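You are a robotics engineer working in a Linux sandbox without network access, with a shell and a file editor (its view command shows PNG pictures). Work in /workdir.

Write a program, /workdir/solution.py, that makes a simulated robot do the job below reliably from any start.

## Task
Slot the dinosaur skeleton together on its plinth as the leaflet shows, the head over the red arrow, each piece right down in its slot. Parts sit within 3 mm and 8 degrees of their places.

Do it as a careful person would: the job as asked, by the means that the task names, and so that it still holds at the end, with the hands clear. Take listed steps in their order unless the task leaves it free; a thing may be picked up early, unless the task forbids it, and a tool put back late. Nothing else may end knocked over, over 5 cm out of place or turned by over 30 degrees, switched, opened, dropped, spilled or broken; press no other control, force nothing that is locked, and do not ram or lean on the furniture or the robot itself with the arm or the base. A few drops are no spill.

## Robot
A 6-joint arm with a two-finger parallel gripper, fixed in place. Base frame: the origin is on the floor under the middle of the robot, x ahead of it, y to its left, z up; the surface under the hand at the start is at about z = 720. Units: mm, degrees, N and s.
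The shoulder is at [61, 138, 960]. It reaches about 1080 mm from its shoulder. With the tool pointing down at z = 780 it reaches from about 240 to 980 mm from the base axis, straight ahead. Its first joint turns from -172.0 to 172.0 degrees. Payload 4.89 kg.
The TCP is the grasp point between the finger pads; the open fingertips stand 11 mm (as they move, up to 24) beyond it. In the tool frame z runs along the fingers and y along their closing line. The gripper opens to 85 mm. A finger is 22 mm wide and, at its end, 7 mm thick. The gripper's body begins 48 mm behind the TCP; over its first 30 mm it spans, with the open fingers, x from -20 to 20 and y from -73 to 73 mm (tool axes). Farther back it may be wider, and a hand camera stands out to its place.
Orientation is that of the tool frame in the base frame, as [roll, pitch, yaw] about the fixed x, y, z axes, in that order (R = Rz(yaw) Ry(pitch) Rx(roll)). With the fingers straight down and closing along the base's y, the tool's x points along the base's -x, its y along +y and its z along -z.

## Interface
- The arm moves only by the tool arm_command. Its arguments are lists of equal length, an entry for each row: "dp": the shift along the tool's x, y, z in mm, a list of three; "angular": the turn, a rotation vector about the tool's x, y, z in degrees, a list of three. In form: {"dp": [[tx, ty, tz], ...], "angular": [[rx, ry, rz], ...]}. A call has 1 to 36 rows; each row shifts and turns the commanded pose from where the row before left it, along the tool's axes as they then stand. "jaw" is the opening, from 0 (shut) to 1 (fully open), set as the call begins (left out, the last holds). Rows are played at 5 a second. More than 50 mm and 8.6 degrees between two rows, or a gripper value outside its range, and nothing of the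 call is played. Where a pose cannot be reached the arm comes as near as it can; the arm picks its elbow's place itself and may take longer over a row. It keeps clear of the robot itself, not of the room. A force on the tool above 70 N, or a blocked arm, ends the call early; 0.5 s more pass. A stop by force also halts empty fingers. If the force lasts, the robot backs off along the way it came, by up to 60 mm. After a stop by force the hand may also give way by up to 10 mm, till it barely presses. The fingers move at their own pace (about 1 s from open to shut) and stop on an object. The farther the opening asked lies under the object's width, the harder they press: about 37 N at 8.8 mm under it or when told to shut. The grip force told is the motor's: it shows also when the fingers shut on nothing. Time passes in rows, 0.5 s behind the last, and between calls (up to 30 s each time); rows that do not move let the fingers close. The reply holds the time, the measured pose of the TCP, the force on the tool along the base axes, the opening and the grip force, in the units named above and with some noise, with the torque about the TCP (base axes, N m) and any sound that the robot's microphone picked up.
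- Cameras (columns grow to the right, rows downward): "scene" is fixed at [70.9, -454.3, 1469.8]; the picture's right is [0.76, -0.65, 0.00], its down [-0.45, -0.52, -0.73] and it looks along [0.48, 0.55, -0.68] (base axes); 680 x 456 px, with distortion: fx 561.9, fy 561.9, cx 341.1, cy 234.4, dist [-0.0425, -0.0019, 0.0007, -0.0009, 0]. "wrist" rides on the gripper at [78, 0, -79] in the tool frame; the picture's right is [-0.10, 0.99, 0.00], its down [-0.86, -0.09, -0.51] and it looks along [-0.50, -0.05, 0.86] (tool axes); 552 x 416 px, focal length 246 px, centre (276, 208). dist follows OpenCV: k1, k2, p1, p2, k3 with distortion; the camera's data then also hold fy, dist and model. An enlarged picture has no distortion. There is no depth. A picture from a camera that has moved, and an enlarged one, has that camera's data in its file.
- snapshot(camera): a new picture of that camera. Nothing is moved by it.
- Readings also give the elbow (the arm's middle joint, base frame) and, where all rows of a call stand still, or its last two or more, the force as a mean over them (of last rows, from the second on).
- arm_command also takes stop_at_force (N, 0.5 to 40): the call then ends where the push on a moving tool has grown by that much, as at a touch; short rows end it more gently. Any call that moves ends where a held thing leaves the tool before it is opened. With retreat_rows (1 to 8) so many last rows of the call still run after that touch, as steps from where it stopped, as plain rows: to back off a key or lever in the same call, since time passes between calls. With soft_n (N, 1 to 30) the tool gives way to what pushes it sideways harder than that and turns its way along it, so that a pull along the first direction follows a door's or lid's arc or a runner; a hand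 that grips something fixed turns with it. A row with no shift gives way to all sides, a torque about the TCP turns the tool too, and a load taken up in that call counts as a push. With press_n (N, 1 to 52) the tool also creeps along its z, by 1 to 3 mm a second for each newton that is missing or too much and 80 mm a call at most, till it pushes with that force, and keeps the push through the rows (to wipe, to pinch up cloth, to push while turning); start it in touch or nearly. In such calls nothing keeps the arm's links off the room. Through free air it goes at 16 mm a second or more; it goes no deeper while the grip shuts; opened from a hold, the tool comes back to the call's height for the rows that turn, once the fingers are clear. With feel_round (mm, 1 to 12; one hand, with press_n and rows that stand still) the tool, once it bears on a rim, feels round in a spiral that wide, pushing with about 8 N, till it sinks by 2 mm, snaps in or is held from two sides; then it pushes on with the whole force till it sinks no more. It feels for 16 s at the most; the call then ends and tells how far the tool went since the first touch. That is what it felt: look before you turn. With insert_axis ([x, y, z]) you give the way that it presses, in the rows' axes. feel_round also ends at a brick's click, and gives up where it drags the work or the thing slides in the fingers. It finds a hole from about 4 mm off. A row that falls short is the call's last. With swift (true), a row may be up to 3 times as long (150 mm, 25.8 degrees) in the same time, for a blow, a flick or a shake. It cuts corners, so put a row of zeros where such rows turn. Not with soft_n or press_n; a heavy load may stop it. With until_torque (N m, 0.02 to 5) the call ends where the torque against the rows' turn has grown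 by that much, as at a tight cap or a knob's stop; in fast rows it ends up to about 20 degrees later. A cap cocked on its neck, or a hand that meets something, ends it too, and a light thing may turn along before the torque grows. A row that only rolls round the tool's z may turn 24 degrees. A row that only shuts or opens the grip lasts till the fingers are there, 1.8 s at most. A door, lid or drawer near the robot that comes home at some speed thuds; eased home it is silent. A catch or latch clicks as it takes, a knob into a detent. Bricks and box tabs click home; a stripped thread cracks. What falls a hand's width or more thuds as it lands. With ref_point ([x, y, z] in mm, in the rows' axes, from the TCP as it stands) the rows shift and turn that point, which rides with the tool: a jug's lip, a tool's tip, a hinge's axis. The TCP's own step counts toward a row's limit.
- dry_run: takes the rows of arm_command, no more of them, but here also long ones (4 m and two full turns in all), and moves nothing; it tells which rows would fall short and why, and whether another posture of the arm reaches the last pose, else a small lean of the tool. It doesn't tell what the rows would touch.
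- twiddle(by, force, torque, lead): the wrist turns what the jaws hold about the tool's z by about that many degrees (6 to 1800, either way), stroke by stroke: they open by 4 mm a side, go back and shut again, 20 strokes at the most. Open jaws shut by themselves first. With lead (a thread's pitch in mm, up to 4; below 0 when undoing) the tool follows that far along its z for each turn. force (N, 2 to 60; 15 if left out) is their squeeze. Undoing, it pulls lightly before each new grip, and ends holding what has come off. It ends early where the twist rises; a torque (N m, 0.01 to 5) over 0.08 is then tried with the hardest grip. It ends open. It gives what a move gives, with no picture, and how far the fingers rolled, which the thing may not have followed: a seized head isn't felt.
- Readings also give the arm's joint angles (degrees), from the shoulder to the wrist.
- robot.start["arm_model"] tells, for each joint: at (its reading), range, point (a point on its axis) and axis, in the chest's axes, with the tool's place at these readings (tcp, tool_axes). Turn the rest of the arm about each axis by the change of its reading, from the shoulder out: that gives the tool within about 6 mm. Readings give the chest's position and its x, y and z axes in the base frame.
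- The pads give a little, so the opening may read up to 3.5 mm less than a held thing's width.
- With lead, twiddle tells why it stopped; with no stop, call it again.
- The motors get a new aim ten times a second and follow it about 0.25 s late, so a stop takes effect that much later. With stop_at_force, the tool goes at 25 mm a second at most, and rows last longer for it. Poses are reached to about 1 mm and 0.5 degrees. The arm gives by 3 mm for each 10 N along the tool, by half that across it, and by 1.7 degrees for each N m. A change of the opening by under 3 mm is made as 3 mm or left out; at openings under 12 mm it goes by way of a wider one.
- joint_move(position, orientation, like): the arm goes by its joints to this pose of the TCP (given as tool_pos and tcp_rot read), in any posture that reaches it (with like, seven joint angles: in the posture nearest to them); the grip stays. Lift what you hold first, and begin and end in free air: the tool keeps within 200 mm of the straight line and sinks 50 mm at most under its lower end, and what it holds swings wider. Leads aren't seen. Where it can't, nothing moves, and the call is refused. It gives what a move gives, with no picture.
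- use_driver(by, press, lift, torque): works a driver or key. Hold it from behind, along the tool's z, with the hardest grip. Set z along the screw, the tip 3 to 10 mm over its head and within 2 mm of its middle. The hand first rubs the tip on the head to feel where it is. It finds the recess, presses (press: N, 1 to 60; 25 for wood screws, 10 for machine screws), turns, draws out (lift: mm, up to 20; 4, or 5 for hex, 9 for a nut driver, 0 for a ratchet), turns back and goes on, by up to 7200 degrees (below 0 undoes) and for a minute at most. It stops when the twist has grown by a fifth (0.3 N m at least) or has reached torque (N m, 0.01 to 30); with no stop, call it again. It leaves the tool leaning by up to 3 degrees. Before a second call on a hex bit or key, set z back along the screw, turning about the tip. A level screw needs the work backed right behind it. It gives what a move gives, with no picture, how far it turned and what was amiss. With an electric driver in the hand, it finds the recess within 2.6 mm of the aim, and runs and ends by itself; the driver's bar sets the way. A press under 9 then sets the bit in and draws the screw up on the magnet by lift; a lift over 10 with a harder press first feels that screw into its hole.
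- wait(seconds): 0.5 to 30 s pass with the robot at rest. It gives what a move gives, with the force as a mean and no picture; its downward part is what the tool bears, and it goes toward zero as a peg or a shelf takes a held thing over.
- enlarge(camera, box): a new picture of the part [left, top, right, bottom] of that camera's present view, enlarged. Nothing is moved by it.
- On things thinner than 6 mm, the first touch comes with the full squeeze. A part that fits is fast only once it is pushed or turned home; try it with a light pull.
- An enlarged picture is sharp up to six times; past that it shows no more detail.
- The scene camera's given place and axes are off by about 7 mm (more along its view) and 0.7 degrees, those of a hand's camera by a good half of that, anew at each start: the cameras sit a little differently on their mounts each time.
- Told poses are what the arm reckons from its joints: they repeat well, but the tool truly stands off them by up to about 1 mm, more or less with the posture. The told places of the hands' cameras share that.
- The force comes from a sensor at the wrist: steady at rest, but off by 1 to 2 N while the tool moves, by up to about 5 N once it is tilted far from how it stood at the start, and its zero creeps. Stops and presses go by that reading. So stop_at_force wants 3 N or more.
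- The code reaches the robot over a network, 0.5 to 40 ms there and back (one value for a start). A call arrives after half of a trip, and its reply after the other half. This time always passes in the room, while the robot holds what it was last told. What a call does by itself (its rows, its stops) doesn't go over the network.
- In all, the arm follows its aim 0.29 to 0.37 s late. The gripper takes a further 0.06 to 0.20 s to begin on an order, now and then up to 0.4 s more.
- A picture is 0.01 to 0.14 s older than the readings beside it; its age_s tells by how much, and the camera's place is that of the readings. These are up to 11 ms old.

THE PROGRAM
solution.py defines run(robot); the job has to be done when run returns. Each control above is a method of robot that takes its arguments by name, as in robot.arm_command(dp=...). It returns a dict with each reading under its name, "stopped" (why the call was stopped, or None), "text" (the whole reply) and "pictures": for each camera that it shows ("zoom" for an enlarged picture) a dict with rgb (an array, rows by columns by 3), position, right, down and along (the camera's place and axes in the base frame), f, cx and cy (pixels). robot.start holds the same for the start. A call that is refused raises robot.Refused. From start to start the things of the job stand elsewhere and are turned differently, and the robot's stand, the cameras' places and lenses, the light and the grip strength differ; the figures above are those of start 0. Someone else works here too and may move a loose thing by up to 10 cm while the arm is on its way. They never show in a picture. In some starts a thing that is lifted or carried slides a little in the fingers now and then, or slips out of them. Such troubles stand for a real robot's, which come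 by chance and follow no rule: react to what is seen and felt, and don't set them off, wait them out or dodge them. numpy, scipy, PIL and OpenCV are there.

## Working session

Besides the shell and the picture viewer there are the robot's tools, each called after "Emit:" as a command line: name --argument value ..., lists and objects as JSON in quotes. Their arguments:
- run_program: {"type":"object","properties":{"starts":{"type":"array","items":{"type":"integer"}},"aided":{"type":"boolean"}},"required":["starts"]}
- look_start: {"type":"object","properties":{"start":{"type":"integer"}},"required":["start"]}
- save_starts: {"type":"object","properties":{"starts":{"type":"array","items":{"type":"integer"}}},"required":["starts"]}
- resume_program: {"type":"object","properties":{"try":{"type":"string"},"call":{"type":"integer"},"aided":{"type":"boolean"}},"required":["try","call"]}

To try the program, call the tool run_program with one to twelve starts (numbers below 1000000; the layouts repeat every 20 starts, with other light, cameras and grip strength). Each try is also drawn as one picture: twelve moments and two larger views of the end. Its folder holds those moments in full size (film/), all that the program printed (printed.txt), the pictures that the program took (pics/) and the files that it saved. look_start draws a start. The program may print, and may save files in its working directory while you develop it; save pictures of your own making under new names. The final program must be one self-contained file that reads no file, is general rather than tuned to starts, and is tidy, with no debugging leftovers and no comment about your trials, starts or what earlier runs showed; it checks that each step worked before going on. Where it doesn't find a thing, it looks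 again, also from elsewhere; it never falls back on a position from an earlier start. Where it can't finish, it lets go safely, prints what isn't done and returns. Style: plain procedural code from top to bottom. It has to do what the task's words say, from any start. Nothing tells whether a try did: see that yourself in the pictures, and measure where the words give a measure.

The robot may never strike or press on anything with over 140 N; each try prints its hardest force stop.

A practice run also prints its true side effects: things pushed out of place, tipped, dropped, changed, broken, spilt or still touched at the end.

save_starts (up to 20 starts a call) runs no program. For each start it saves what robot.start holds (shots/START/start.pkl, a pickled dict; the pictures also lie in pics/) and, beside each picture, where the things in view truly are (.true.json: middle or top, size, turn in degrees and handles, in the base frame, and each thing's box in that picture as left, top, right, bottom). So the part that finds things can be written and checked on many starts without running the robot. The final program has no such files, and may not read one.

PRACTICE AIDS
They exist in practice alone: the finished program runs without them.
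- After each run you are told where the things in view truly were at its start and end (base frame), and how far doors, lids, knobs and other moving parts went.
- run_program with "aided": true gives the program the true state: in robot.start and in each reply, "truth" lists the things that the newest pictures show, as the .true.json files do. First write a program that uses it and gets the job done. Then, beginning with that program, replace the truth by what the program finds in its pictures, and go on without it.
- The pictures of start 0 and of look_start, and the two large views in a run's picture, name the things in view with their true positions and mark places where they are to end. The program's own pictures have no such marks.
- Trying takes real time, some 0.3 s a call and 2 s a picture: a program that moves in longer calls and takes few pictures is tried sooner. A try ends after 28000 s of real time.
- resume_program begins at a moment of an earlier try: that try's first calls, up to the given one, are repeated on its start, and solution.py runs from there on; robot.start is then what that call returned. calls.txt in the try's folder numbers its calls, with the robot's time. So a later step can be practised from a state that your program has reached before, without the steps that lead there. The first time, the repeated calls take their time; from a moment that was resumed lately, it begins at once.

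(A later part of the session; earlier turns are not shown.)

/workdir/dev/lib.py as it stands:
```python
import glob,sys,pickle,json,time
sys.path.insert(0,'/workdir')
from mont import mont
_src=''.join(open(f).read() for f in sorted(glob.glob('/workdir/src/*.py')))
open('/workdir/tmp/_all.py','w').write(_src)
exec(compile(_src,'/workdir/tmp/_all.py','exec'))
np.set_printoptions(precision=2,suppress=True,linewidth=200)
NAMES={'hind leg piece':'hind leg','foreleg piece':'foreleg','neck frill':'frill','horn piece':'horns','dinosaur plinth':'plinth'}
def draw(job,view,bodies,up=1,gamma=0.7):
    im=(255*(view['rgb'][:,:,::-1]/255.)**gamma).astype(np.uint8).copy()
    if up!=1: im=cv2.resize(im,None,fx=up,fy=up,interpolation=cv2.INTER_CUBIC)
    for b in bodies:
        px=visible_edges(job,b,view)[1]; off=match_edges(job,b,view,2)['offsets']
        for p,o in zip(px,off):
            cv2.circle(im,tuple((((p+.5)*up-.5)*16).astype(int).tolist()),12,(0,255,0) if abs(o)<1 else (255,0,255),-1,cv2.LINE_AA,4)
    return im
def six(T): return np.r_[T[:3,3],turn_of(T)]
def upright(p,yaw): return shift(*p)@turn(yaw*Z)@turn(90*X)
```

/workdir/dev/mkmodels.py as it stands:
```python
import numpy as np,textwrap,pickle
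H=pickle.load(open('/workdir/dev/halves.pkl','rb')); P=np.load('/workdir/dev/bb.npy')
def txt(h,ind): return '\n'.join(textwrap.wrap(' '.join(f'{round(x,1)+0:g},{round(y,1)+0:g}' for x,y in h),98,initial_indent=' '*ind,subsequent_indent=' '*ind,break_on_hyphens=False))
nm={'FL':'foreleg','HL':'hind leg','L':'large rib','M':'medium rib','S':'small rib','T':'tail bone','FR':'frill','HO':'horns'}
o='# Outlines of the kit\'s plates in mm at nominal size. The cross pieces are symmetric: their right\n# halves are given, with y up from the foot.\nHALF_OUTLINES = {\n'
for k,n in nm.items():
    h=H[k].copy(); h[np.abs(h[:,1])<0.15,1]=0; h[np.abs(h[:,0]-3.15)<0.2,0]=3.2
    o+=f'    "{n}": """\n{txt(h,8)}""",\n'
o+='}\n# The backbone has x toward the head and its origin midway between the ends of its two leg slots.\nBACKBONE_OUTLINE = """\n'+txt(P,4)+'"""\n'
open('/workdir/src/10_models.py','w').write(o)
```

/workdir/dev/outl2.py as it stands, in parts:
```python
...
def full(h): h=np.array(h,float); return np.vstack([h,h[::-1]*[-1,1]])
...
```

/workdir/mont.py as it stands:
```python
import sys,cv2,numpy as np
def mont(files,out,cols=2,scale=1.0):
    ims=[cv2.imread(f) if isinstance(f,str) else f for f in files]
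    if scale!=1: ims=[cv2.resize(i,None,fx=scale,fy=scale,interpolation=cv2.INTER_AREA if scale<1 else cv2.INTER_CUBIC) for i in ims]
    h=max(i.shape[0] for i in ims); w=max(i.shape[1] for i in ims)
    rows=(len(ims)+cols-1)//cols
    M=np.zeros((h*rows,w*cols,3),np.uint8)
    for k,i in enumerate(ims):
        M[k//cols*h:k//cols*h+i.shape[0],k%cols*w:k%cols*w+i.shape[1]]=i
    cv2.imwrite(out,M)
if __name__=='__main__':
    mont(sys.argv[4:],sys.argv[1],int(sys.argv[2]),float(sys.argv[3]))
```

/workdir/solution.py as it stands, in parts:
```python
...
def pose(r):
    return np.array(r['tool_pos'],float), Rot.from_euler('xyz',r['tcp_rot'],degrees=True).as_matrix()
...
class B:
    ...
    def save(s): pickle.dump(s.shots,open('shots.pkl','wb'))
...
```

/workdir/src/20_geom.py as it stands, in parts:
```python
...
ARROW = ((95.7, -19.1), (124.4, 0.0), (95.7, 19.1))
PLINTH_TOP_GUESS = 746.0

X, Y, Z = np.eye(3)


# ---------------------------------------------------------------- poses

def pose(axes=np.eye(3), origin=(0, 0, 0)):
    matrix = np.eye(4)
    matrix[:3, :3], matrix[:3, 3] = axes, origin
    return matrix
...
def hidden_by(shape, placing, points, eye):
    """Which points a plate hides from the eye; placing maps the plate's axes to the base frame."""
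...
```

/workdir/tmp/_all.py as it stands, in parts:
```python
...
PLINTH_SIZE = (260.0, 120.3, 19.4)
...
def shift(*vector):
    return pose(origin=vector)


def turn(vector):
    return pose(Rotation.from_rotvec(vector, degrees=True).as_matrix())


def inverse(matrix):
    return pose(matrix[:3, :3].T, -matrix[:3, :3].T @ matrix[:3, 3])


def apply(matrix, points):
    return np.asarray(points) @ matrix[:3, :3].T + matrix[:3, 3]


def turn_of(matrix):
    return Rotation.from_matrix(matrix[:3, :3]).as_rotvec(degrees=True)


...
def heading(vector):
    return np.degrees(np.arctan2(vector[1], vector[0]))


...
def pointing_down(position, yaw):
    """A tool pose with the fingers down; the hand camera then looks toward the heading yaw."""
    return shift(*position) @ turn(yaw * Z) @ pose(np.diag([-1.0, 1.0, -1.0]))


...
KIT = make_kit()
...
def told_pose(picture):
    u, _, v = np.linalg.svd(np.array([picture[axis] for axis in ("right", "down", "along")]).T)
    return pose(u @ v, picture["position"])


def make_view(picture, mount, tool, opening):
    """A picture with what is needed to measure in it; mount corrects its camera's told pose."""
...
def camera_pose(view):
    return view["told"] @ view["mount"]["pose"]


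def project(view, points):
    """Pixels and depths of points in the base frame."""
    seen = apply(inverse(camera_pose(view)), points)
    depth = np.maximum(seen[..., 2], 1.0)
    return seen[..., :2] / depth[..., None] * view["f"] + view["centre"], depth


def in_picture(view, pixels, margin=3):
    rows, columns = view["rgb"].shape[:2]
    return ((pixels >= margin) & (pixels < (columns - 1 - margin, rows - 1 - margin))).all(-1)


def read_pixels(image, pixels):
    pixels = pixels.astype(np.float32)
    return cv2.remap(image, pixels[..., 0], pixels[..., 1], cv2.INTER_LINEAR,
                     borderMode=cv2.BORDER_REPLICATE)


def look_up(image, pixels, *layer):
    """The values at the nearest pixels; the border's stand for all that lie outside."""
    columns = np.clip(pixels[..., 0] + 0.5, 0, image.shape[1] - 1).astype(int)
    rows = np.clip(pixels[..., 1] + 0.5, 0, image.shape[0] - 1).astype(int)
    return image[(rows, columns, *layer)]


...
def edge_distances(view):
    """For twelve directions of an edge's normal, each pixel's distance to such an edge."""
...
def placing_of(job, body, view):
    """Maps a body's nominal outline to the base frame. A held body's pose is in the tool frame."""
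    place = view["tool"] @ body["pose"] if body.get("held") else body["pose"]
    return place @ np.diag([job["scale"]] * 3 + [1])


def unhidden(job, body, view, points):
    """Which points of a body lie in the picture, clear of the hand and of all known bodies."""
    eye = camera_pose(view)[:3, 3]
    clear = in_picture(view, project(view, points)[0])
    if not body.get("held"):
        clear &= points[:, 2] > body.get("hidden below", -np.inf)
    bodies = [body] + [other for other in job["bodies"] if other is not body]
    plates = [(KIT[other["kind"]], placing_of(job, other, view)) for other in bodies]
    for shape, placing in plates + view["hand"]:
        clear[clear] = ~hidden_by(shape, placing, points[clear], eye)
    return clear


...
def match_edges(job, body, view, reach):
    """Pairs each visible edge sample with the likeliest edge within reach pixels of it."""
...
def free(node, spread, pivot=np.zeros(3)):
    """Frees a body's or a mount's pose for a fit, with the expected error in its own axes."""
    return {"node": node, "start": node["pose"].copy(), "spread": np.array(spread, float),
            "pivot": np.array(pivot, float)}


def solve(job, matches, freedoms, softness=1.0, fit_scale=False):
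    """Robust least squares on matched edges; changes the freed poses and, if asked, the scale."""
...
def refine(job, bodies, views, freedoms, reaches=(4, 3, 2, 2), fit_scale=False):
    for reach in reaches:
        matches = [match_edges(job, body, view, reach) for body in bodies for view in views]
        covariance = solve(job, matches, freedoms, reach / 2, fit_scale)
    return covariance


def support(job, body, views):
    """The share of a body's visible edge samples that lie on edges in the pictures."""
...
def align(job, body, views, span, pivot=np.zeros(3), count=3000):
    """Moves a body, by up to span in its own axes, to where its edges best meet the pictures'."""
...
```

```bash
cd /workdir; python3 - <<'EOF'
import numpy as np
P=np.load('dev/bb1.npy'); P[:,0]-=0.12; np.save('dev/bb.npy',P)
EOF
python3 dev/mkmodels.py
cat > src/40_robot.py <<'EOF'
# ---------------------------------------------------------------- the robot

def tool_pose(job):
    reading = job["reading"]
    axes = Rotation.from_euler("xyz", reading["tcp_rot"], degrees=True).as_matrix()
    return pose(axes, reading["tool_pos"])


def tool_yaw(tool):
    """The heading of a tool pose, whatever its lean."""
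    axes = tool[:3, :3] * (-1, 1, -1)
    return np.degrees(np.arctan2(axes[1, 0] - axes[0, 1], axes[0, 0] + axes[1, 1]))


def path_between(start, end, step):
    """Poses from start to end, eased at both ends. The wrist never turns through the back."""
    yaws = tool_yaw(start), tool_yaw(end)
    first, last = (turn(-yaw * Z) @ pose(tool[:3, :3]) for yaw, tool in zip(yaws, (start, end)))
    lean, run = turn_of(inverse(first) @ last), end[:3, 3] - start[:3, 3]
    angle = abs(yaws[1] - yaws[0]) + np.linalg.norm(lean)
    count = max(int(np.ceil(max(np.linalg.norm(run) / step, angle / 8))), 1)
    paces = [1] * count if count < 2 or step < 10 else [0.4] + [1] * (count - 1) + [0.45, 0.15]
    return [shift(*(start[:3, 3] + share * run)) @ turn((yaws[0] + share * (yaws[1] - yaws[0])) * Z)
            @ first @ turn(share * lean) for share in np.cumsum(paces) / count]


def move(job, *targets, step=40, settle=1, **options):
    """Moves the tool through the target poses; False if a force or a lost load stopped it."""
    poses = [tool_pose(job)]
    for target in targets:
        poses += path_between(poses[-1], target, step)
    poses += poses[-1:] * settle
    rows = [inverse(before) @ after for before, after in zip(poses, poses[1:])]
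    for first in range(0, len(rows), 36):
        part = rows[first:first + 36]
        job["reading"] = job["robot"].arm_command(
            dp=[row[:3, 3].tolist() for row in part],
            angular=[turn_of(row).tolist() for row in part], **options)
        if job["reading"]["stopped"]:
            return False
    return True


def move_by(job, vector, **options):
    return move(job, shift(*vector) @ tool_pose(job), **options)


def set_jaws(job, opening):
    move(job, settle=2, jaw=opening / 85)


def look(job, camera, points=None, margin=15, most=6.0):
    """A new view, enlarged on the given points; None if they are not in the camera's field."""
    robot, tool, mount = job["robot"], tool_pose(job), job["mounts"][camera]
    whole = robot.start["pictures"][camera]
    size = np.array(whole["rgb"].shape[1::-1])
    if points is None:
        picture = dict(robot.snapshot(camera=camera)["pictures"][camera])
        if picture.get("dist") is not None:
            f, cx, cy = picture["f"], picture["cx"], picture["cy"]
            matrix = np.array([[f, 0, cx], [0, f, cy], [0, 0, 1]])
            picture["rgb"] = cv2.undistort(picture["rgb"], matrix, np.array(picture["dist"]))
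    else:
        told = tool @ job["hand camera"] if camera == "wrist" else told_pose(whole)
        lens = {"told": told, "mount": mount, "f": whole["f"], "centre": (whole["cx"], whole["cy"])}
        pixels, depth = project(lens, points)
        border = margin * whole["f"] / depth.mean()
        low, high = np.clip([pixels.min(0) - border, pixels.max(0) + border], 0, size)
        if (high - low).min() < 8:
            return None
        span = size * np.clip(((high - low) / size).max(), 1 / most, 0.95)
        corner = np.clip((low + high - span) / 2, 0, size - span)
        box = [int(value) for value in (*corner, *(corner + span))]
        picture = robot.enlarge(camera=camera, box=box)["pictures"]["zoom"]
    return make_view(picture, mount, tool, job["reading"]["opening"])


def corners_of(job, body):
    """The corners of a body's outline in the base frame."""
    outline = KIT[body["kind"]]["outline"]
    return apply(placing_of(job, body, {"tool": tool_pose(job)}), np.c_[outline, 0 * outline[:, 0]])


EOF
cat > src/50_calib.py <<'EOF'
# ---------------------------------------------------------------- the plinth and the cameras

def plinth_guesses(view, top):
    """Likely poses of the plinth, from matching its pattern in the view as seen from above."""
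    cell, corner = 4.0, np.array([50.0, -850.0])
    columns, rows = np.meshgrid(np.arange(290), np.arange(425))
    ground = np.dstack([corner[0] + cell * columns, corner[1] + cell * rows, 0 * rows + top])
    pixels = project(view, ground)[0]
    red, green, blue = np.log(read_pixels(view["rgb"], pixels) + 20).transpose(2, 0, 1)
    plan = np.dstack([green, 2 * (red - green), 2 * (green - blue)])
    plan[~in_picture(view, pixels)] = plan.mean((0, 1))
    offsets = np.dstack([*np.meshgrid(*[np.arange(-42, 43) * cell] * 2), np.zeros((85, 85))])
    found = []
    for yaw in range(0, 360, 4):
        x, y, _ = apply(turn(-yaw * Z), offsets).transpose(2, 0, 1)
        beyond = np.maximum(abs(x) - PLINTH_SIZE[0] / 2, abs(y) - PLINTH_SIZE[1] / 2)
        pattern = np.where(beyond[..., None] < 0, (0.8, 0.2, 0.7), 0.0)
        for place, width, length in PLINTH_SLOTS:
            pattern[(abs(x - place) < width * 0.6) & (abs(y) < length / 2)] = (-0.2, 0.2, 0.5)
        pattern[(x > ARROW[0][0]) & (1.5 * abs(y) < ARROW[1][0] - x)] = (0.0, 1.8, 0.3)
        pattern = (pattern - pattern[beyond < 20].mean(0)) * (beyond < 20)[..., None]
        scores = cv2.matchTemplate(plan, pattern.astype(np.float32), cv2.TM_CCOEFF_NORMED)
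        _, score, _, at = cv2.minMaxLoc(scores)
        middle = corner + cell * (np.array(at) + 42)
        found.append((score, shift(*middle, top - PLINTH_SIZE[2] / 2) @ turn(yaw * Z)))
    peaks = [found[k] for k in range(len(found))
             if found[k][0] >= max(found[(k + n) % len(found)][0] for n in range(-4, 5))]
    return [guess for _, guess in sorted(peaks, key=lambda peak: -peak[0])[:4]]


def plinth_colour(job, plinth, view, points):
    """The median colour at some points of the plinth's top."""
    points = np.c_[points, np.full(len(points), PLINTH_SIZE[2] / 2)]
    pixels = project(view, apply(placing_of(job, plinth, view), points))[0]
    return np.median(look_up(view["rgb"], pixels), 0)


def fit_plinth(job, guess, view, span):
    """The plinth as one view alone places it, or None if it does not show there."""
    plinth = {"kind": "plinth", "pose": guess}
    align(job, plinth, [view], [span, span, span, 0, 0, 4], count=5000)
    refine(job, [plinth], [view], [free(plinth, [30, 30, 30, 1, 1, 3])], (8, 6, 4, 3, 2, 2))
    return plinth if support(job, plinth, [view]) > 0.6 else None


def spot_plinth(job, camera, top):
    """Looks for the plinth, with its red arrow, anywhere in a camera's field."""
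    whole = look(job, camera)
    for guess in plinth_guesses(whole, top):
        view = look(job, camera, corners_of(job, {"kind": "plinth", "pose": guess}), margin=50)
        plinth = view and fit_plinth(job, guess, view, 25)
        if plinth:
            arrow = np.mean(ARROW, 0) + 0.3 * (ARROW - np.mean(ARROW, 0))
            here, there = (plinth_colour(job, plinth, view, way * arrow) + 5 for way in (1, -1))
            if here[0] / here[1] > 1.25 * there[0] / there[1]:
                return plinth
    return None


def find_plinth(job):
    """Finds the plinth with either camera, moving the arm about if it does not show."""
    for bearing in (None, 0, 35, -35, 65, -65):
        if bearing is not None:
            move(job, turn(bearing * Z) @ pointing_down((520, 0, PLINTH_TOP_GUESS + 340), 0))
        for camera in ("scene", "wrist"):
            plinth = spot_plinth(job, camera, PLINTH_TOP_GUESS)
            if plinth:
                return plinth
    return None


def work_frame(job):
    """A frame on the board under the plinth: x across it, away from the robot, and z up."""
    plinth = job["plinth"]["pose"]
    across = plinth[:3, 1] * np.sign(plinth[:2, 1] @ plinth[:2, 3])
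    foot = plinth[:3, 3] - job["scale"] * PLINTH_SIZE[2] / 2 * Z
    return shift(*foot) @ turn(heading(across) * Z)


def plinth_matches(job, views, span):
    """The plinth's edges in each view that shows it, wherever the camera's error puts them."""
    plinth = job["plinth"]
    fits = [(fit_plinth(job, plinth["pose"], view, span), view) for view in views if view]
    return [dict(match_edges(job, fit, view, 2), body=plinth) for fit, view in fits if fit]


def calibrate_hand_camera(job):
    """Finds the hand camera's mounting error, the plinth's pose and the kit's size together."""
    plinth, mount, work = job["plinth"], job["mounts"]["wrist"], work_frame(job)
    stations = [((0, 0, 240), 0, (0, 0)), ((0, 25, 175), 75, (0, 0)), ((0, 0, 190), 20, (20, 0)),
                ((25, 0, 190), 0, (0, 18)), ((-50, 0, 180), 0, (0, -18)),
                ((0, 0, 190), -20, (-20, 0)), ((0, -25, 175), -75, (0, 0)),
                ((0, 0, 150), 0, (0, 0))]
    views = []
    for position, yaw, lean in stations:
        move(job, work @ pointing_down(position, yaw) @ turn([*lean, 0]), settle=2)
        views.append(look(job, "wrist", corners_of(job, plinth), margin=30))
    matches = plinth_matches(job, views, 35)
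    if len(matches) < 6:
        return False
    plinth["pose"] = shift(*plinth["pose"][:3, 3]) @ turn(heading(plinth["pose"][:3, 0]) * Z)
    freedoms = [free(plinth, [50, 50, 50, 0.05, 0.05, 10]), free(mount, [8, 8, 8, 1, 1, 1])]
    for softness in (60, 15, 4):
        solve(job, matches, [dict(f, spread=f["spread"] * softness ** 0.5) for f in freedoms],
              softness, fit_scale=True)
    views = [match["view"] for match in matches]
    refine(job, [plinth], views, freedoms, fit_scale=True)
    return support(job, plinth, views) > 0.75


def calibrate_scene_camera(job, views):
    """Corrects the scene camera's pose so that it sees the plinth where the hand camera does."""
    plinth, mount = job["plinth"], job["mounts"]["scene"]
    matches = plinth_matches(job, views, 35)
    if not matches:
        return False
    freedoms = [free(mount, [10, 10, 15, 1, 1, 1])]
    for softness in (60, 15, 4):
        solve(job, matches, freedoms, softness)
    views = [match["view"] for match in matches]
    refine(job, [plinth], views, freedoms)
    return support(job, plinth, views) > 0.55


EOF
cat > src/90_run.py <<'EOF'
def new_job(robot):
    job = {"robot": robot, "reading": robot.start, "scale": 1.0, "bodies": [],
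           "mounts": {"wrist": {"pose": pose()}, "scene": {"pose": pose()}}}
    job["hand camera"] = inverse(tool_pose(job)) @ told_pose(robot.start["pictures"]["wrist"])
    return job


EOF
cat > dev/rec.py <<'EOF'

# ---- dev recorder
import pickle as _pk, time as _tm, traceback as _tb
np.set_printoptions(precision=2,suppress=True,linewidth=200)
def six(T): return np.r_[T[:3,3],turn_of(T)]
def _pack(r):
    r=dict(r); r['pictures']={k:dict(p,rgb=cv2.imencode('.png',p['rgb'],[cv2.IMWRITE_PNG_COMPRESSION,1])[1]) for k,p in r.get('pictures',{}).items()}; return r
class _Rec:
    def __init__(s,robot):
        s._r=robot; s.start=robot.start; s.Refused=robot.Refused; s.f=open('rec.pkl','wb'); _pk.dump(('start',{},_pack(robot.start)),s.f); s.n=0
    def __getattr__(s,name):
        def call(**kw):
            r=getattr(s._r,name)(**kw); s.n+=1; _pk.dump((name,kw,_pack(r)),s.f); s.f.flush(); return r
        return call
_run=run
def run(robot):
    t=_tm.process_time()
    try: _run(_Rec(robot))
    except Exception: print(_tb.format_exc())
    print('cpu',round(_tm.process_time()-t))
EOF
cat > dev/survey0.py <<'EOF'
def run(robot):
    job=new_job(robot)
    job['plinth']=find_plinth(job); p0=six(job['plinth']['pose']); n=robot.n
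    ok=calibrate_hand_camera(job)
    work=work_frame(job); sv=[]
    for y in (-300,-150,0,150,300):
        move(job,work@pointing_down((10,y,220),0),settle=2)
        look(job,'wrist')
        if abs(y)==300:
            sv.append(look(job,'scene',corners_of(job,job['plinth']),margin=40))
            look(job,'scene',apply(work,[[-130,-y/2,0],[160,-y/2,100],[-130,-y*1.3,0],[160,-y*1.3,100]]))
            look(job,'scene',apply(work,[[190,-180,0],[190,260,0],[380,-180,270],[380,260,270]]))
    ok2=calibrate_scene_camera(job,sv)
    print(n,ok,ok2,p0,six(job['plinth']['pose']),round(job['scale'],4),six(job['mounts']['wrist']['pose']),six(job['mounts']['scene']['pose']))
EOF
cat src/*.py dev/survey0.py dev/rec.py > solution.py; df -h /workdir | tail -1
```

```text
/dev/vda        252G  1.5G   80G   2% /
```

Emit:
run_program --starts '[0,6]' --aided true

```text
start 0: the program ran to its end; ended at 40 s after 34 calls; force stops 0; side effects: none; picture: runs/008_start0/film.png
truly, at the start (base frame, mm): hind leg piece middle [541.0, -304.0, 786.0], turned 93.0 degrees; foreleg piece middle [534.0, -171.0, 786.0], turned 93.0 degrees; backbone middle [684.0, 86.0, 762.0], turned 102.0 degrees; small rib middle [503.0, 333.0, 766.0], turned 93.0 degrees; medium rib middle [537.0, -238.0, 772.0], turned 93.0 degrees; large rib middle [509.0, 234.0, 778.0], turned 93.0 degrees; large rib middle [505.0, 300.0, 778.0], turned 93.0 degrees; medium rib middle [499.0, 400.0, 772.0], turned 93.0 degrees; small rib middle [532.0, -138.0, 766.0], turned 93.0 degrees; tail bone middle [508.0, 267.0, 752.0], turned 93.0 degrees; tail bone middle [502.0, 367.0, 752.0], turned 93.0 degrees; tail bone middle [540.0, -271.0, 752.0], turned 93.0 degrees; neck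 frill middle [675.0, -238.0, 767.0], turned 93.0 degrees; horn piece middle [534.0, -205.0, 759.0], turned 93.0 degrees; dinosaur plinth middle [569.0, 51.0, 739.0], turned -87.0 degrees; black work board middle [564.0, 50.0, 733.0], turned -87.0 degrees
truly, at the end (base frame, mm): hind leg piece middle [541.0, -304.0, 786.0], turned 93.0 degrees; foreleg piece middle [534.0, -171.0, 786.0], turned 93.0 degrees; backbone middle [684.0, 86.0, 762.0], turned 102.0 degrees; small rib middle [503.0, 333.0, 766.0], turned 93.0 degrees; medium rib middle [537.0, -238.0, 772.0], turned 93.0 degrees; large rib middle [509.0, 234.0, 778.0], turned 93.0 degrees; large rib middle [505.0, 300.0, 778.0], turned 93.0 degrees; medium rib middle [499.0, 400.0, 772.0], turned 93.0 degrees; small rib middle [532.0, -138.0, 766.0], turned 93.0 degrees; tail bone middle [508.0, 267.0, 752.0], turned 93.0 degrees; tail bone middle [502.0, 367.0, 752.0], turned 93.0 degrees; tail bone middle [540.0, -271.0, 752.0], turned 93.0 degrees; neck frill middle [675.0, -238.0, 767.0], turned 93.0 degrees; horn piece middle [534.0, -205.0, 759.0], turned 93.0 degrees; dinosaur plinth middle [569.0, 51.0, 739.0], turned -87.0 degrees; black work board middle [564.0, 50.0, 733.0], turned -87.0 degrees
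2 True True [557.71  47.31 764.41   0.27   0.68 -87.42] [569.16  51.06 738.72   0.04  -0.05 -86.72] 1.0167 [ 5.51  1.3  -7.19  0.48 -0.19  0.42] [ 6.33  7.65  8.6  -0.24 -0.09 -0.96]
cpu 5

start 6: the program ran to its end; ended at 43 s after 34 calls; force stops 0; side effects: none; picture: runs/008_start6/film.png
truly, at the start (base frame, mm): hind leg piece middle [498.0, 286.0, 779.0], turned 91.0 degrees; foreleg piece middle [502.0, -167.0, 779.0], turned 91.0 degrees; backbone middle [663.0, 68.0, 756.0], turned 98.0 degrees; small rib middle [497.0, 318.0, 761.0], turned 91.0 degrees; medium rib middle [503.0, -231.0, 766.0], turned 91.0 degrees; large rib middle [498.0, 223.0, 771.0], turned 91.0 degrees; large rib middle [503.0, -294.0, 771.0], turned 91.0 degrees; medium rib middle [497.0, 382.0, 766.0], turned 91.0 degrees; small rib middle [502.0, -135.0, 761.0], turned 91.0 degrees; tail bone middle [498.0, 254.0, 747.0], turned 91.0 degrees; tail bone middle [497.0, 350.0, 747.0], turned 91.0 degrees; tail bone middle [503.0, -262.0, 747.0], turned 91.0 degrees; neck frill middle [634.0, -237.0, 762.0], turned 91.0 degrees; horn piece middle [501.0, -199.0, 754.0], turned 88.0 degrees
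truly, at the end (base frame, mm): hind leg piece middle [498.0, 286.0, 779.0], turned 91.0 degrees; foreleg piece middle [502.0, -167.0, 779.0], turned 91.0 degrees; backbone middle [663.0, 68.0, 756.0], turned 98.0 degrees; small rib middle [497.0, 318.0, 761.0], turned 91.0 degrees; medium rib middle [503.0, -231.0, 766.0], turned 91.0 degrees; large rib middle [498.0, 223.0, 771.0], turned 91.0 degrees; large rib middle [503.0, -294.0, 771.0], turned 91.0 degrees; medium rib middle [497.0, 382.0, 766.0], turned 91.0 degrees; small rib middle [502.0, -135.0, 761.0], turned 91.0 degrees; tail bone middle [498.0, 254.0, 747.0], turned 91.0 degrees; tail bone middle [497.0, 350.0, 747.0], turned 91.0 degrees; tail bone middle [503.0, -262.0, 747.0], turned 91.0 degrees; neck frill middle [634.0, -237.0, 762.0], turned 91.0 degrees; horn piece middle [501.0, -199.0, 754.0], turned 88.0 degrees; dinosaur plinth middle [547.0, 44.0, 734.0], turned -89.0 degrees; black work board middle [542.0, 44.0, 729.0], turned -89.0 degrees
2 True True [575.06  82.2  691.01   0.05  -0.81 -88.98] [547.25  44.52 733.99  -0.08  -0.05 -89.66] 0.9749 [ 0.82 -3.25 -0.66  0.03 -0.55  0.41] [ -0.96  -1.05 -17.87  -0.01   0.07   0.96]
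cpu 5
```

```bash
cd /workdir; python3 - <<'EOF'
import re
s=open('src/50_calib.py').read()
s=s.replace('''            if here[0] / here[1] > 1.25 * there[0] / there[1]:
                return plinth
''','''            if here[0] / here[1] > 1.25 * there[0] / there[1]:
                eye, middle = camera_pose(view)[:3, 3], plinth["pose"][:3, 3]
                ratio = (eye[2] - top + PLINTH_SIZE[2] / 2) / (eye[2] - middle[2])
                plinth["pose"][:3, 3] = eye + ratio * (middle - eye)
                job["scale"] *= ratio
                return plinth
''').replace('''    """Looks for the plinth, with its red arrow, anywhere in a camera's field."""
''','''    """Looks for the plinth, with its red arrow, anywhere in a camera's field.

    One view cannot tell size from distance, so the plinth is taken to be at the height top.
    """
''')
open('src/50_calib.py','w').write(s)
EOF
cat >> dev/lib.py <<'EOF'
def load_rec(d):
    out=[]; f=open(f'/workdir/runs/{d}/rec.pkl','rb')
    while True:
        try: out.append(pickle.load(f))
        except EOFError: return out
def unpack(r):
    r=dict(r); r['pictures']={k:dict(p,rgb=cv2.imdecode(p['rgb'],1)) for k,p in r.get('pictures',{}).items()}; return r
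class EndOfRec(Exception): pass
class Replay:
    Refused=KeyError
    def __init__(s,d,upto=None):
        s.rec=load_rec(d); s.start=unpack(s.rec[0][2]); s.n=0; s.upto=upto or len(s.rec)-1
    def __getattr__(s,name):
        def call(**kw):
            s.n+=1
            if s.n>s.upto: raise EndOfRec
            if s.rec[s.n][0]!=name: print('DIVERGED at',s.n,name,s.rec[s.n][0]); raise EndOfRec
            return unpack(s.rec[s.n][2])
        return call
def truth_bodies(things,scale):
    out=[]
    for o in things:
        k=NAMES.get(o['name'],o['name'])
        if k not in KIT: continue
        if k=='plinth': T=shift(*o['centre'])@turn(o['yaw']*Z)
        else:
            mid=(KIT[k]['low']+KIT[k]['high'])/2*scale
            T=upright(o['centre'],o['yaw']+(0 if k=='backbone' else -90))@shift(-mid[0],-mid[1],0)
        out.append({'kind':k,'pose':T})
    return out
EOF
cat > dev/t4.py <<'EOF'
exec(open('/workdir/dev/lib.py').read())
D=[]
for s in range(20):
    st=pickle.load(open(f'shots/{s}/start.pkl','rb')); things=json.load(open(f'shots/{s}/pics/000_scene.true.json'))['things']
    sc=[o for o in things if o['name']=='backbone'][0]['size'][0]/404.9
    B=truth_bodies(things,sc); fl=[o for o in things if o['name']=='foreleg piece'][0]
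    if B[-1]['kind']!='plinth':
        B.append({'kind':'plinth','pose':shift(*fl['centre'][:2],fl['foot_top_z'][0]+7)@turn((fl['yaw']+180)*Z)@shift(-215.8*sc,48.2*sc,0)})
    job={'scale':sc,'bodies':B,'reading':st}
    for cam in('scene','wrist'):
        m={'pose':np.eye(4)}; pic=dict(st['pictures'][cam]); job['mounts']={'scene':m}; job['plinth']=B[-1]
        if cam=='scene': pic['rgb']=cv2.undistort(pic['rgb'],np.array([[pic['f'],0,pic['cx']],[0,pic['f'],pic['cy']],[0,0,1]]),pic['dist'])
        v=make_view(pic,m,tool_pose(job),85)
        if not calibrate_scene_camera(job,[v]): print(s,cam,'fail'); continue
        refine(job,B,[v],[free(m,[5,5,5,1,1,1])],(3,2,2))
        for b in B:
            P=placing_of(job,b,v); side=np.sign(apply(np.linalg.inv(P),camera_pose(v)[:3,3])[2])
            W=apply(P,KIT[b['kind']]['face']+Z*side*(KIT[b['kind']]['half']+.1)); ok=unhidden(job,b,v,W)
            W=apply(P,KIT[b['kind']]['face']+(Z*9.7 if b['kind']=='plinth' else 0))
            if ok.sum()>30: D.append((s,cam,b['kind'],look_up(v['rgb'],project(v,W[ok])[0])))
        W=apply(placing_of(job,B[-1],v),[[x,y,-9.7] for x in range(-150,150,10) for y in (-90,-110,-130)]); ok=unhidden(job,B[-1],v,W)
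        if ok.sum()>20: D.append((s,cam,'board',look_up(v['rgb'],project(v,W[ok])[0])))
        W=apply(placing_of(job,B[-1],v),[[x*w,y,6] for x in range(200,340,33) for w in(1,-1) for y in range(-90,0,8)]); ok=unhidden(job,B[-1],v,W)
        if ok.sum()>20: D.append((s,cam,'rack',look_up(v['rgb'],project(v,W[ok])[0])))
pickle.dump(D,open('tmp/col.pkl','wb'))
ref={(s,c):np.median(p,0) for s,c,k,p in D if k=='plinth'}; mean=np.exp(np.mean(np.log(list(ref.values())),0)); print(mean)
for norm in (0,1):
  for kind in list(KIT)+['board','rack']:
    A=np.array([np.median(p,0)*((mean/ref[s,c]) if norm else 1) for s,c,k,p in D if k==kind and (s,c) in ref],np.float32)
    h=cv2.cvtColor(A[None]/255,cv2.COLOR_RGB2HSV)[0]; h[:,0]=np.where(h[:,0]>335,h[:,0]-360,h[:,0])
    print(f'{kind:11s}',len(A),'hue',np.percentile(h[:,0],[3,50,97]).round(),'sat',np.percentile(h[:,1],[3,50,97]),'val',np.percentile(h[:,2],[3,50,97]))
EOF
python3 dev/t4.py
```

```text
15 scene fail
[188.41 164.22 110.86]
backbone    37 hue [28. 35. 43.] sat [0.4  0.56 0.73] val [0.24 0.32 0.47]
foreleg     33 hue [131. 165. 188.] sat [0.33 0.52 0.69] val [0.13 0.22 0.42]
hind leg    33 hue [ 74.  90. 105.] sat [0.42 0.58 0.69] val [0.11 0.2  0.39]
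large rib   67 hue [-4. 11. 18.] sat [0.67 0.82 0.95] val [0.18 0.33 0.59]
medium rib  63 hue [13. 24. 31.] sat [0.7  0.82 0.95] val [0.26 0.42 0.73]
small rib   68 hue [25. 39. 49.] sat [0.68 0.82 0.98] val [0.17 0.37 0.76]
tail bone   77 hue [-19. 283. 330.] sat [0.33 0.46 0.87] val [0.1  0.18 0.44]
frill       34 hue [201. 214. 225.] sat [0.32 0.5  0.65] val [0.13 0.32 0.49]
horns       31 hue [24. 33. 79.] sat [0.15 0.38 0.6 ] val [0.17 0.26 0.38]
plinth      39 hue [34. 40. 50.] sat [0.28 0.39 0.55] val [0.53 0.76 0.9 ]
board       39 hue [ 17. 193. 282.] sat [0.01 0.09 0.19] val [0.16 0.25 0.33]
rack        39 hue [22. 30. 39.] sat [0.45 0.57 0.69] val [0.41 0.59 0.8 ]
backbone    37 hue [30. 36. 45.] sat [0.46 0.59 0.67] val [0.24 0.33 0.43]
foreleg     33 hue [132. 161. 192.] sat [0.34 0.52 0.7 ] val [0.11 0.28 0.39]
hind leg    33 hue [ 74.  91. 108.] sat [0.4  0.6  0.71] val [0.11 0.2  0.34]
large rib   67 hue [-2. 10. 18.] sat [0.68 0.8  0.95] val [0.16 0.35 0.51]
medium rib  63 hue [14. 23. 31.] sat [0.68 0.83 0.96] val [0.24 0.43 0.74]
small rib   68 hue [24. 39. 48.] sat [0.67 0.82 0.98] val [0.16 0.43 0.69]
tail bone   77 hue [-17. 283. 330.] sat [0.33 0.48 0.89] val [0.1  0.17 0.44]
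frill       34 hue [194. 215. 222.] sat [0.29 0.51 0.67] val [0.11 0.34 0.49]
horns       31 hue [24. 34. 73.] sat [0.16 0.34 0.62] val [0.16 0.27 0.38]
plinth      39 hue [41. 41. 41.] sat [0.41 0.41 0.41] val [0.74 0.74 0.74]
board       39 hue [ 48. 188. 287.] sat [0.02 0.07 0.17] val [0.22 0.25 0.3 ]
rack        39 hue [23. 30. 37.] sat [0.49 0.57 0.69] val [0.45 0.58 0.76]
```

```bash
cd /workdir; cat > src/60_find.py <<'EOF'
# ---------------------------------------------------------------- finding loose pieces

def colour_mask(view, kind):
    """Where a view has the colour of a kind of piece."""
    if "hsv" not in view:
        view["hsv"] = cv2.cvtColor(cv2.GaussianBlur(view["rgb"], (0, 0), 0.8) / 255,
                                   cv2.COLOR_RGB2HSV)
    hue, saturation, _ = view["hsv"].transpose(2, 0, 1)
    hue_from, hue_to, palest, deepest = COLOURS[kind]
    return ((hue - hue_from) % 360 <= hue_to - hue_from) & (palest <= saturation) & (
        saturation <= deepest)


def colour_share(job, body, views):
    """The share of a body's visible face that has its colour, and the share that is visible."""
    shape, hits, counts = KIT[body["kind"]], 0, []
    for view in views:
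        placing = placing_of(job, body, view)
        side = np.sign(apply(np.linalg.inv(placing), camera_pose(view)[:3, 3])[2])
        points = apply(placing, shape["face"] + side * (shape["half"] + 0.1) * Z)
        points = points[unhidden(job, body, view, points)]
        hits += look_up(colour_mask(view, body["kind"]), project(view, points)[0]).sum()
        counts.append(len(points))
    return hits / max(sum(counts), 1), max(counts) / len(shape["face"])


def survey(job):
    """Pictures the whole board and notes, for a grid of points, what the views agree on there."""
    work, views, plinth_views = work_frame(job), [], []
    stations = np.array([-300, -150, 0, 150, 300])
    if apply(inverse(work), tool_pose(job)[:3, 3])[1] > 0:
        stations = -stations
    for along in stations:
        travel(job, work @ pointing_down((-20 if abs(along) == 150 else 20, along, 225), 0),
               settle=2, jaw=1)
        views.append(look(job, "wrist"))
        if abs(along) == 300:
            far_half = [(x, y, z) for x in (-140, 160) for y in (0, -1.3 * along) for z in (0, 90)]
            views.append(look(job, "scene", apply(work, far_half)))
            plinth_views.append(look(job, "scene", corners_of(job, job["plinth"]), margin=40))
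    job["scene usable"] = job.get("scene usable") or calibrate_scene_camera(job, plinth_views)
    views = [view for view in views
             if view and (job["scene usable"] or view["mount"] is job["mounts"]["wrist"])]
    grid = work @ shift(*GRID_CORNER)
    seen, edges = np.full(GRID_SIZE, 0.3, np.float32), np.zeros(GRID_SIZE, np.float32)
    colours = {kind: np.zeros(GRID_SIZE, np.uint8) for kind in COLOURS}
    layer = GRID_CELL * np.indices((*GRID_SIZE[:2], 1)).reshape(3, -1).T
    for view in views:
        distances = edge_distances(view).astype(np.float32).min(2)
        masks = sum(colour_mask(view, kind).astype(int) << n for n, kind in enumerate(COLOURS))
        open_field = clear_of_hand(view)
        for level in range(GRID_SIZE[2]):
            points = apply(grid, layer + level * GRID_CELL * Z).reshape(*GRID_SIZE[:2], 3)
            pixels, depth = project(view, points)
            shows = in_picture(view, pixels) & look_up(open_field, pixels / 8)
            gap = look_up(distances, pixels) * depth / view["f"]
            bits = look_up(masks, pixels) * shows
            seen[..., level] += shows
            edges[..., level] += shows * np.clip(1.3 - gap / 3.5, 0, 1)
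            for n, kind in enumerate(COLOURS):
                colours[kind][..., level] += bits >> n & 1 > 0
    job["survey"] = {"views": views, "grid": grid, "edges": edges / seen,
                     "colours": {kind: count / seen for kind, count in colours.items()}}


def clear_of_hand(view):
    """A mask, at an eighth of the view's size, of what the gripper leaves free."""
    rows, columns = np.indices(np.array(view["rgb"].shape[:2]) // 8 + 1)
    rays = (8 * np.c_[columns.ravel(), rows.ravel()] - view["centre"]) / view["f"]
    points = apply(camera_pose(view), 3000 * np.c_[rays, np.ones(len(rays))])
    eye = camera_pose(view)[:3, 3]
    hidden = [hidden_by(shape, placing, points, eye) for shape, placing in view["hand"]]
    return ~np.any(hidden, 0).reshape(rows.shape)


def piece_guesses(job, kind, posture, count):
    """The likeliest poses, by the survey, of a piece that rests on the board in this posture."""
    shape, found = KIT[kind], job["survey"]
    pad = int(230 / GRID_CELL)
    colour, edges = (np.pad(volume, ((pad, pad), (pad, pad), (0, 0))).transpose(2, 0, 1).copy()
                     for volume in (found["colours"][kind], found["edges"]))
    rim = shape["edges"][np.random.default_rng(0).permutation(len(shape["edges"]))[:90]]
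    face = shape["face"][:50]
    around = np.vstack([face[:20] + 13 * Z, face[20:40] - 13 * Z, rim[:30, 0] + 7 * rim[:30, 3]])

    def mean_at(volume, placing, points):
        cells = np.round(apply(placing, points * job["scale"]) / GRID_CELL).astype(int)
        cells = cells[(cells[:, 2] >= 0) & (cells[:, 2] < GRID_SIZE[2])]
        return sum(volume[z, pad + x:pad + x + GRID_SIZE[0], pad + y:pad + y + GRID_SIZE[1]]
                   for x, y, z in cells) / len(cells)

    symmetric = kind != "backbone" and posture[2, 1] > 0.9
    yaws = np.arange(0, 180 if symmetric else 360, 1.0 if kind == "backbone" else 6.0)
    guesses = []
    for yaw in yaws:
        placing = turn(yaw * Z) @ posture
        scores = (mean_at(edges, placing, rim[:, 0]) + 0.7 * mean_at(colour, placing, face)
                  - 0.5 * mean_at(colour, placing, around))
        peaks = np.argwhere(scores >= cv2.dilate(scores, np.ones((7, 7))))
        for x, y in peaks[np.argsort(-scores[tuple(peaks.T)])[:count]]:
            place = found["grid"] @ shift(x * GRID_CELL, y * GRID_CELL, 0)
            guesses.append((scores[x, y], place @ placing))
    distinct = []
    for _, guess in sorted(guesses, key=lambda entry: -entry[0]):
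        if len(distinct) < count and all(distance(kind, guess, other) > 14 for other in distinct):
            distinct.append(guess)
    return distinct


def distance(kind, first, second):
    """How far apart two poses put a piece's outline, at most; its symmetry is allowed for."""
    outline = np.c_[KIT[kind]["outline"], 0 * KIT[kind]["outline"][:, 0]]
    ways = [1] if kind in ("backbone", "plinth") else [1, -1]
    return min(np.linalg.norm(apply(first, outline) - apply(second, outline * (way, 1, 1)),
                              axis=1).max() for way in ways)


def standing(job, kind):
    """The posture of a piece that stands on its edge, on the board or in a rack."""
    return shift(0, 0, 2 - KIT[kind]["low"][1] * job["scale"]) @ turn(90 * X)


def fit_standing(job, piece, views, span):
    """Fits a standing piece near its last pose, and says how well it shows there."""
    long = piece["kind"] == "backbone"
    piece["hidden below"] = work_frame(job)[2, 3] + (0 if long else RACK_HEIGHT * job["scale"])
    align(job, piece, views, [span, 2.5, span, 0, 1.5 if long else 8, 0])
    refine(job, [piece], views, [free(piece, [5, 2, 5, 1, 5, 0.7])])
    return min(support(job, piece, views), colour_share(job, piece, views)[0])


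def standing_pieces(job, kind):
    """The standing pieces of a kind that the survey shows, the clearest first."""
    found = []
    for guess in piece_guesses(job, kind, standing(job, kind), 8):
        piece = {"kind": kind, "pose": guess}
        piece["merit"] = fit_standing(job, piece, job["survey"]["views"], 7)
        if piece["merit"] > 0.0:
            found.append(piece)
    return found


EOF
python3 - <<'EOF'
s=open('/workdir/src/20_geom.py').read()
s=s.replace('''PLINTH_TOP_GUESS = 746.0
''','''PLINTH_TOP_GUESS = 746.0
RACK_HEIGHT = 17.0
COLOURS = {  # hue from, hue to, saturation from, saturation to
    "foreleg": (130, 195, 0.25, 1), "hind leg": (62, 128, 0.3, 1), "backbone": (22, 55, 0.2, 0.8),
    "large rib": (-20, 20, 0.5, 1), "medium rib": (10, 35, 0.6, 1), "small rib": (31, 60, 0.6, 1),
    "tail bone": (250, 340, 0.25, 1), "frill": (195, 245, 0.25, 1), "horns": (10, 80, 0.04, 0.5),
}
# The grid over the board on which loose pieces are looked for, in the work frame.
GRID_CORNER, GRID_CELL, GRID_SIZE = (-210, -480, 0), 3.0, (150, 321, 40)
''')
open('/workdir/src/20_geom.py','w').write(s)
s=open('/workdir/src/40_robot.py').read()
s=s.replace('''def set_jaws(''','''def travel(job, target, load=0.0, **options):
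    """Goes to a pose up, across and down, with the fingers and their load clear of the skeleton."""
    here = tool_pose(job)
    height = work_frame(job)[2, 3] + SKELETON_HEIGHT * job["scale"] + 40 + load
    if np.linalg.norm((target - here)[:2, 3]) < 3:
        return move(job, target, **options)
    corners = [shift(0, 0, height - end[2, 3]) @ end for end in (here, target)
               if end[2, 3] < height - 1]
    return move(job, *corners, target, **options)


def set_jaws(''')
open('/workdir/src/40_robot.py','w').write(s)
s=open('/workdir/src/20_geom.py').read()
s=s.replace('RACK_HEIGHT = 17.0\n','RACK_HEIGHT = 17.0\nSKELETON_HEIGHT = 160.0\n')
open('/workdir/src/20_geom.py','w').write(s)
EOF
cat > dev/survey0.py <<'EOF'
def run(robot):
    job=new_job(robot)
    job['plinth']=find_plinth(job); p0=six(job['plinth']['pose']); n=robot.n
    ok=calibrate_hand_camera(job)
    survey(job); work=work_frame(job)
    look(job,'scene',apply(work,[[190,-180,0],[190,260,0],[380,-180,270],[380,260,270]]))
    print(n,ok,job['scene usable'],p0,six(job['plinth']['pose']),round(job['scale'],4),six(job['mounts']['wrist']['pose']),six(job['mounts']['scene']['pose']))
    return job
EOF
cat src/*.py dev/survey0.py dev/rec.py > solution.py
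```

```text
(no output)
```

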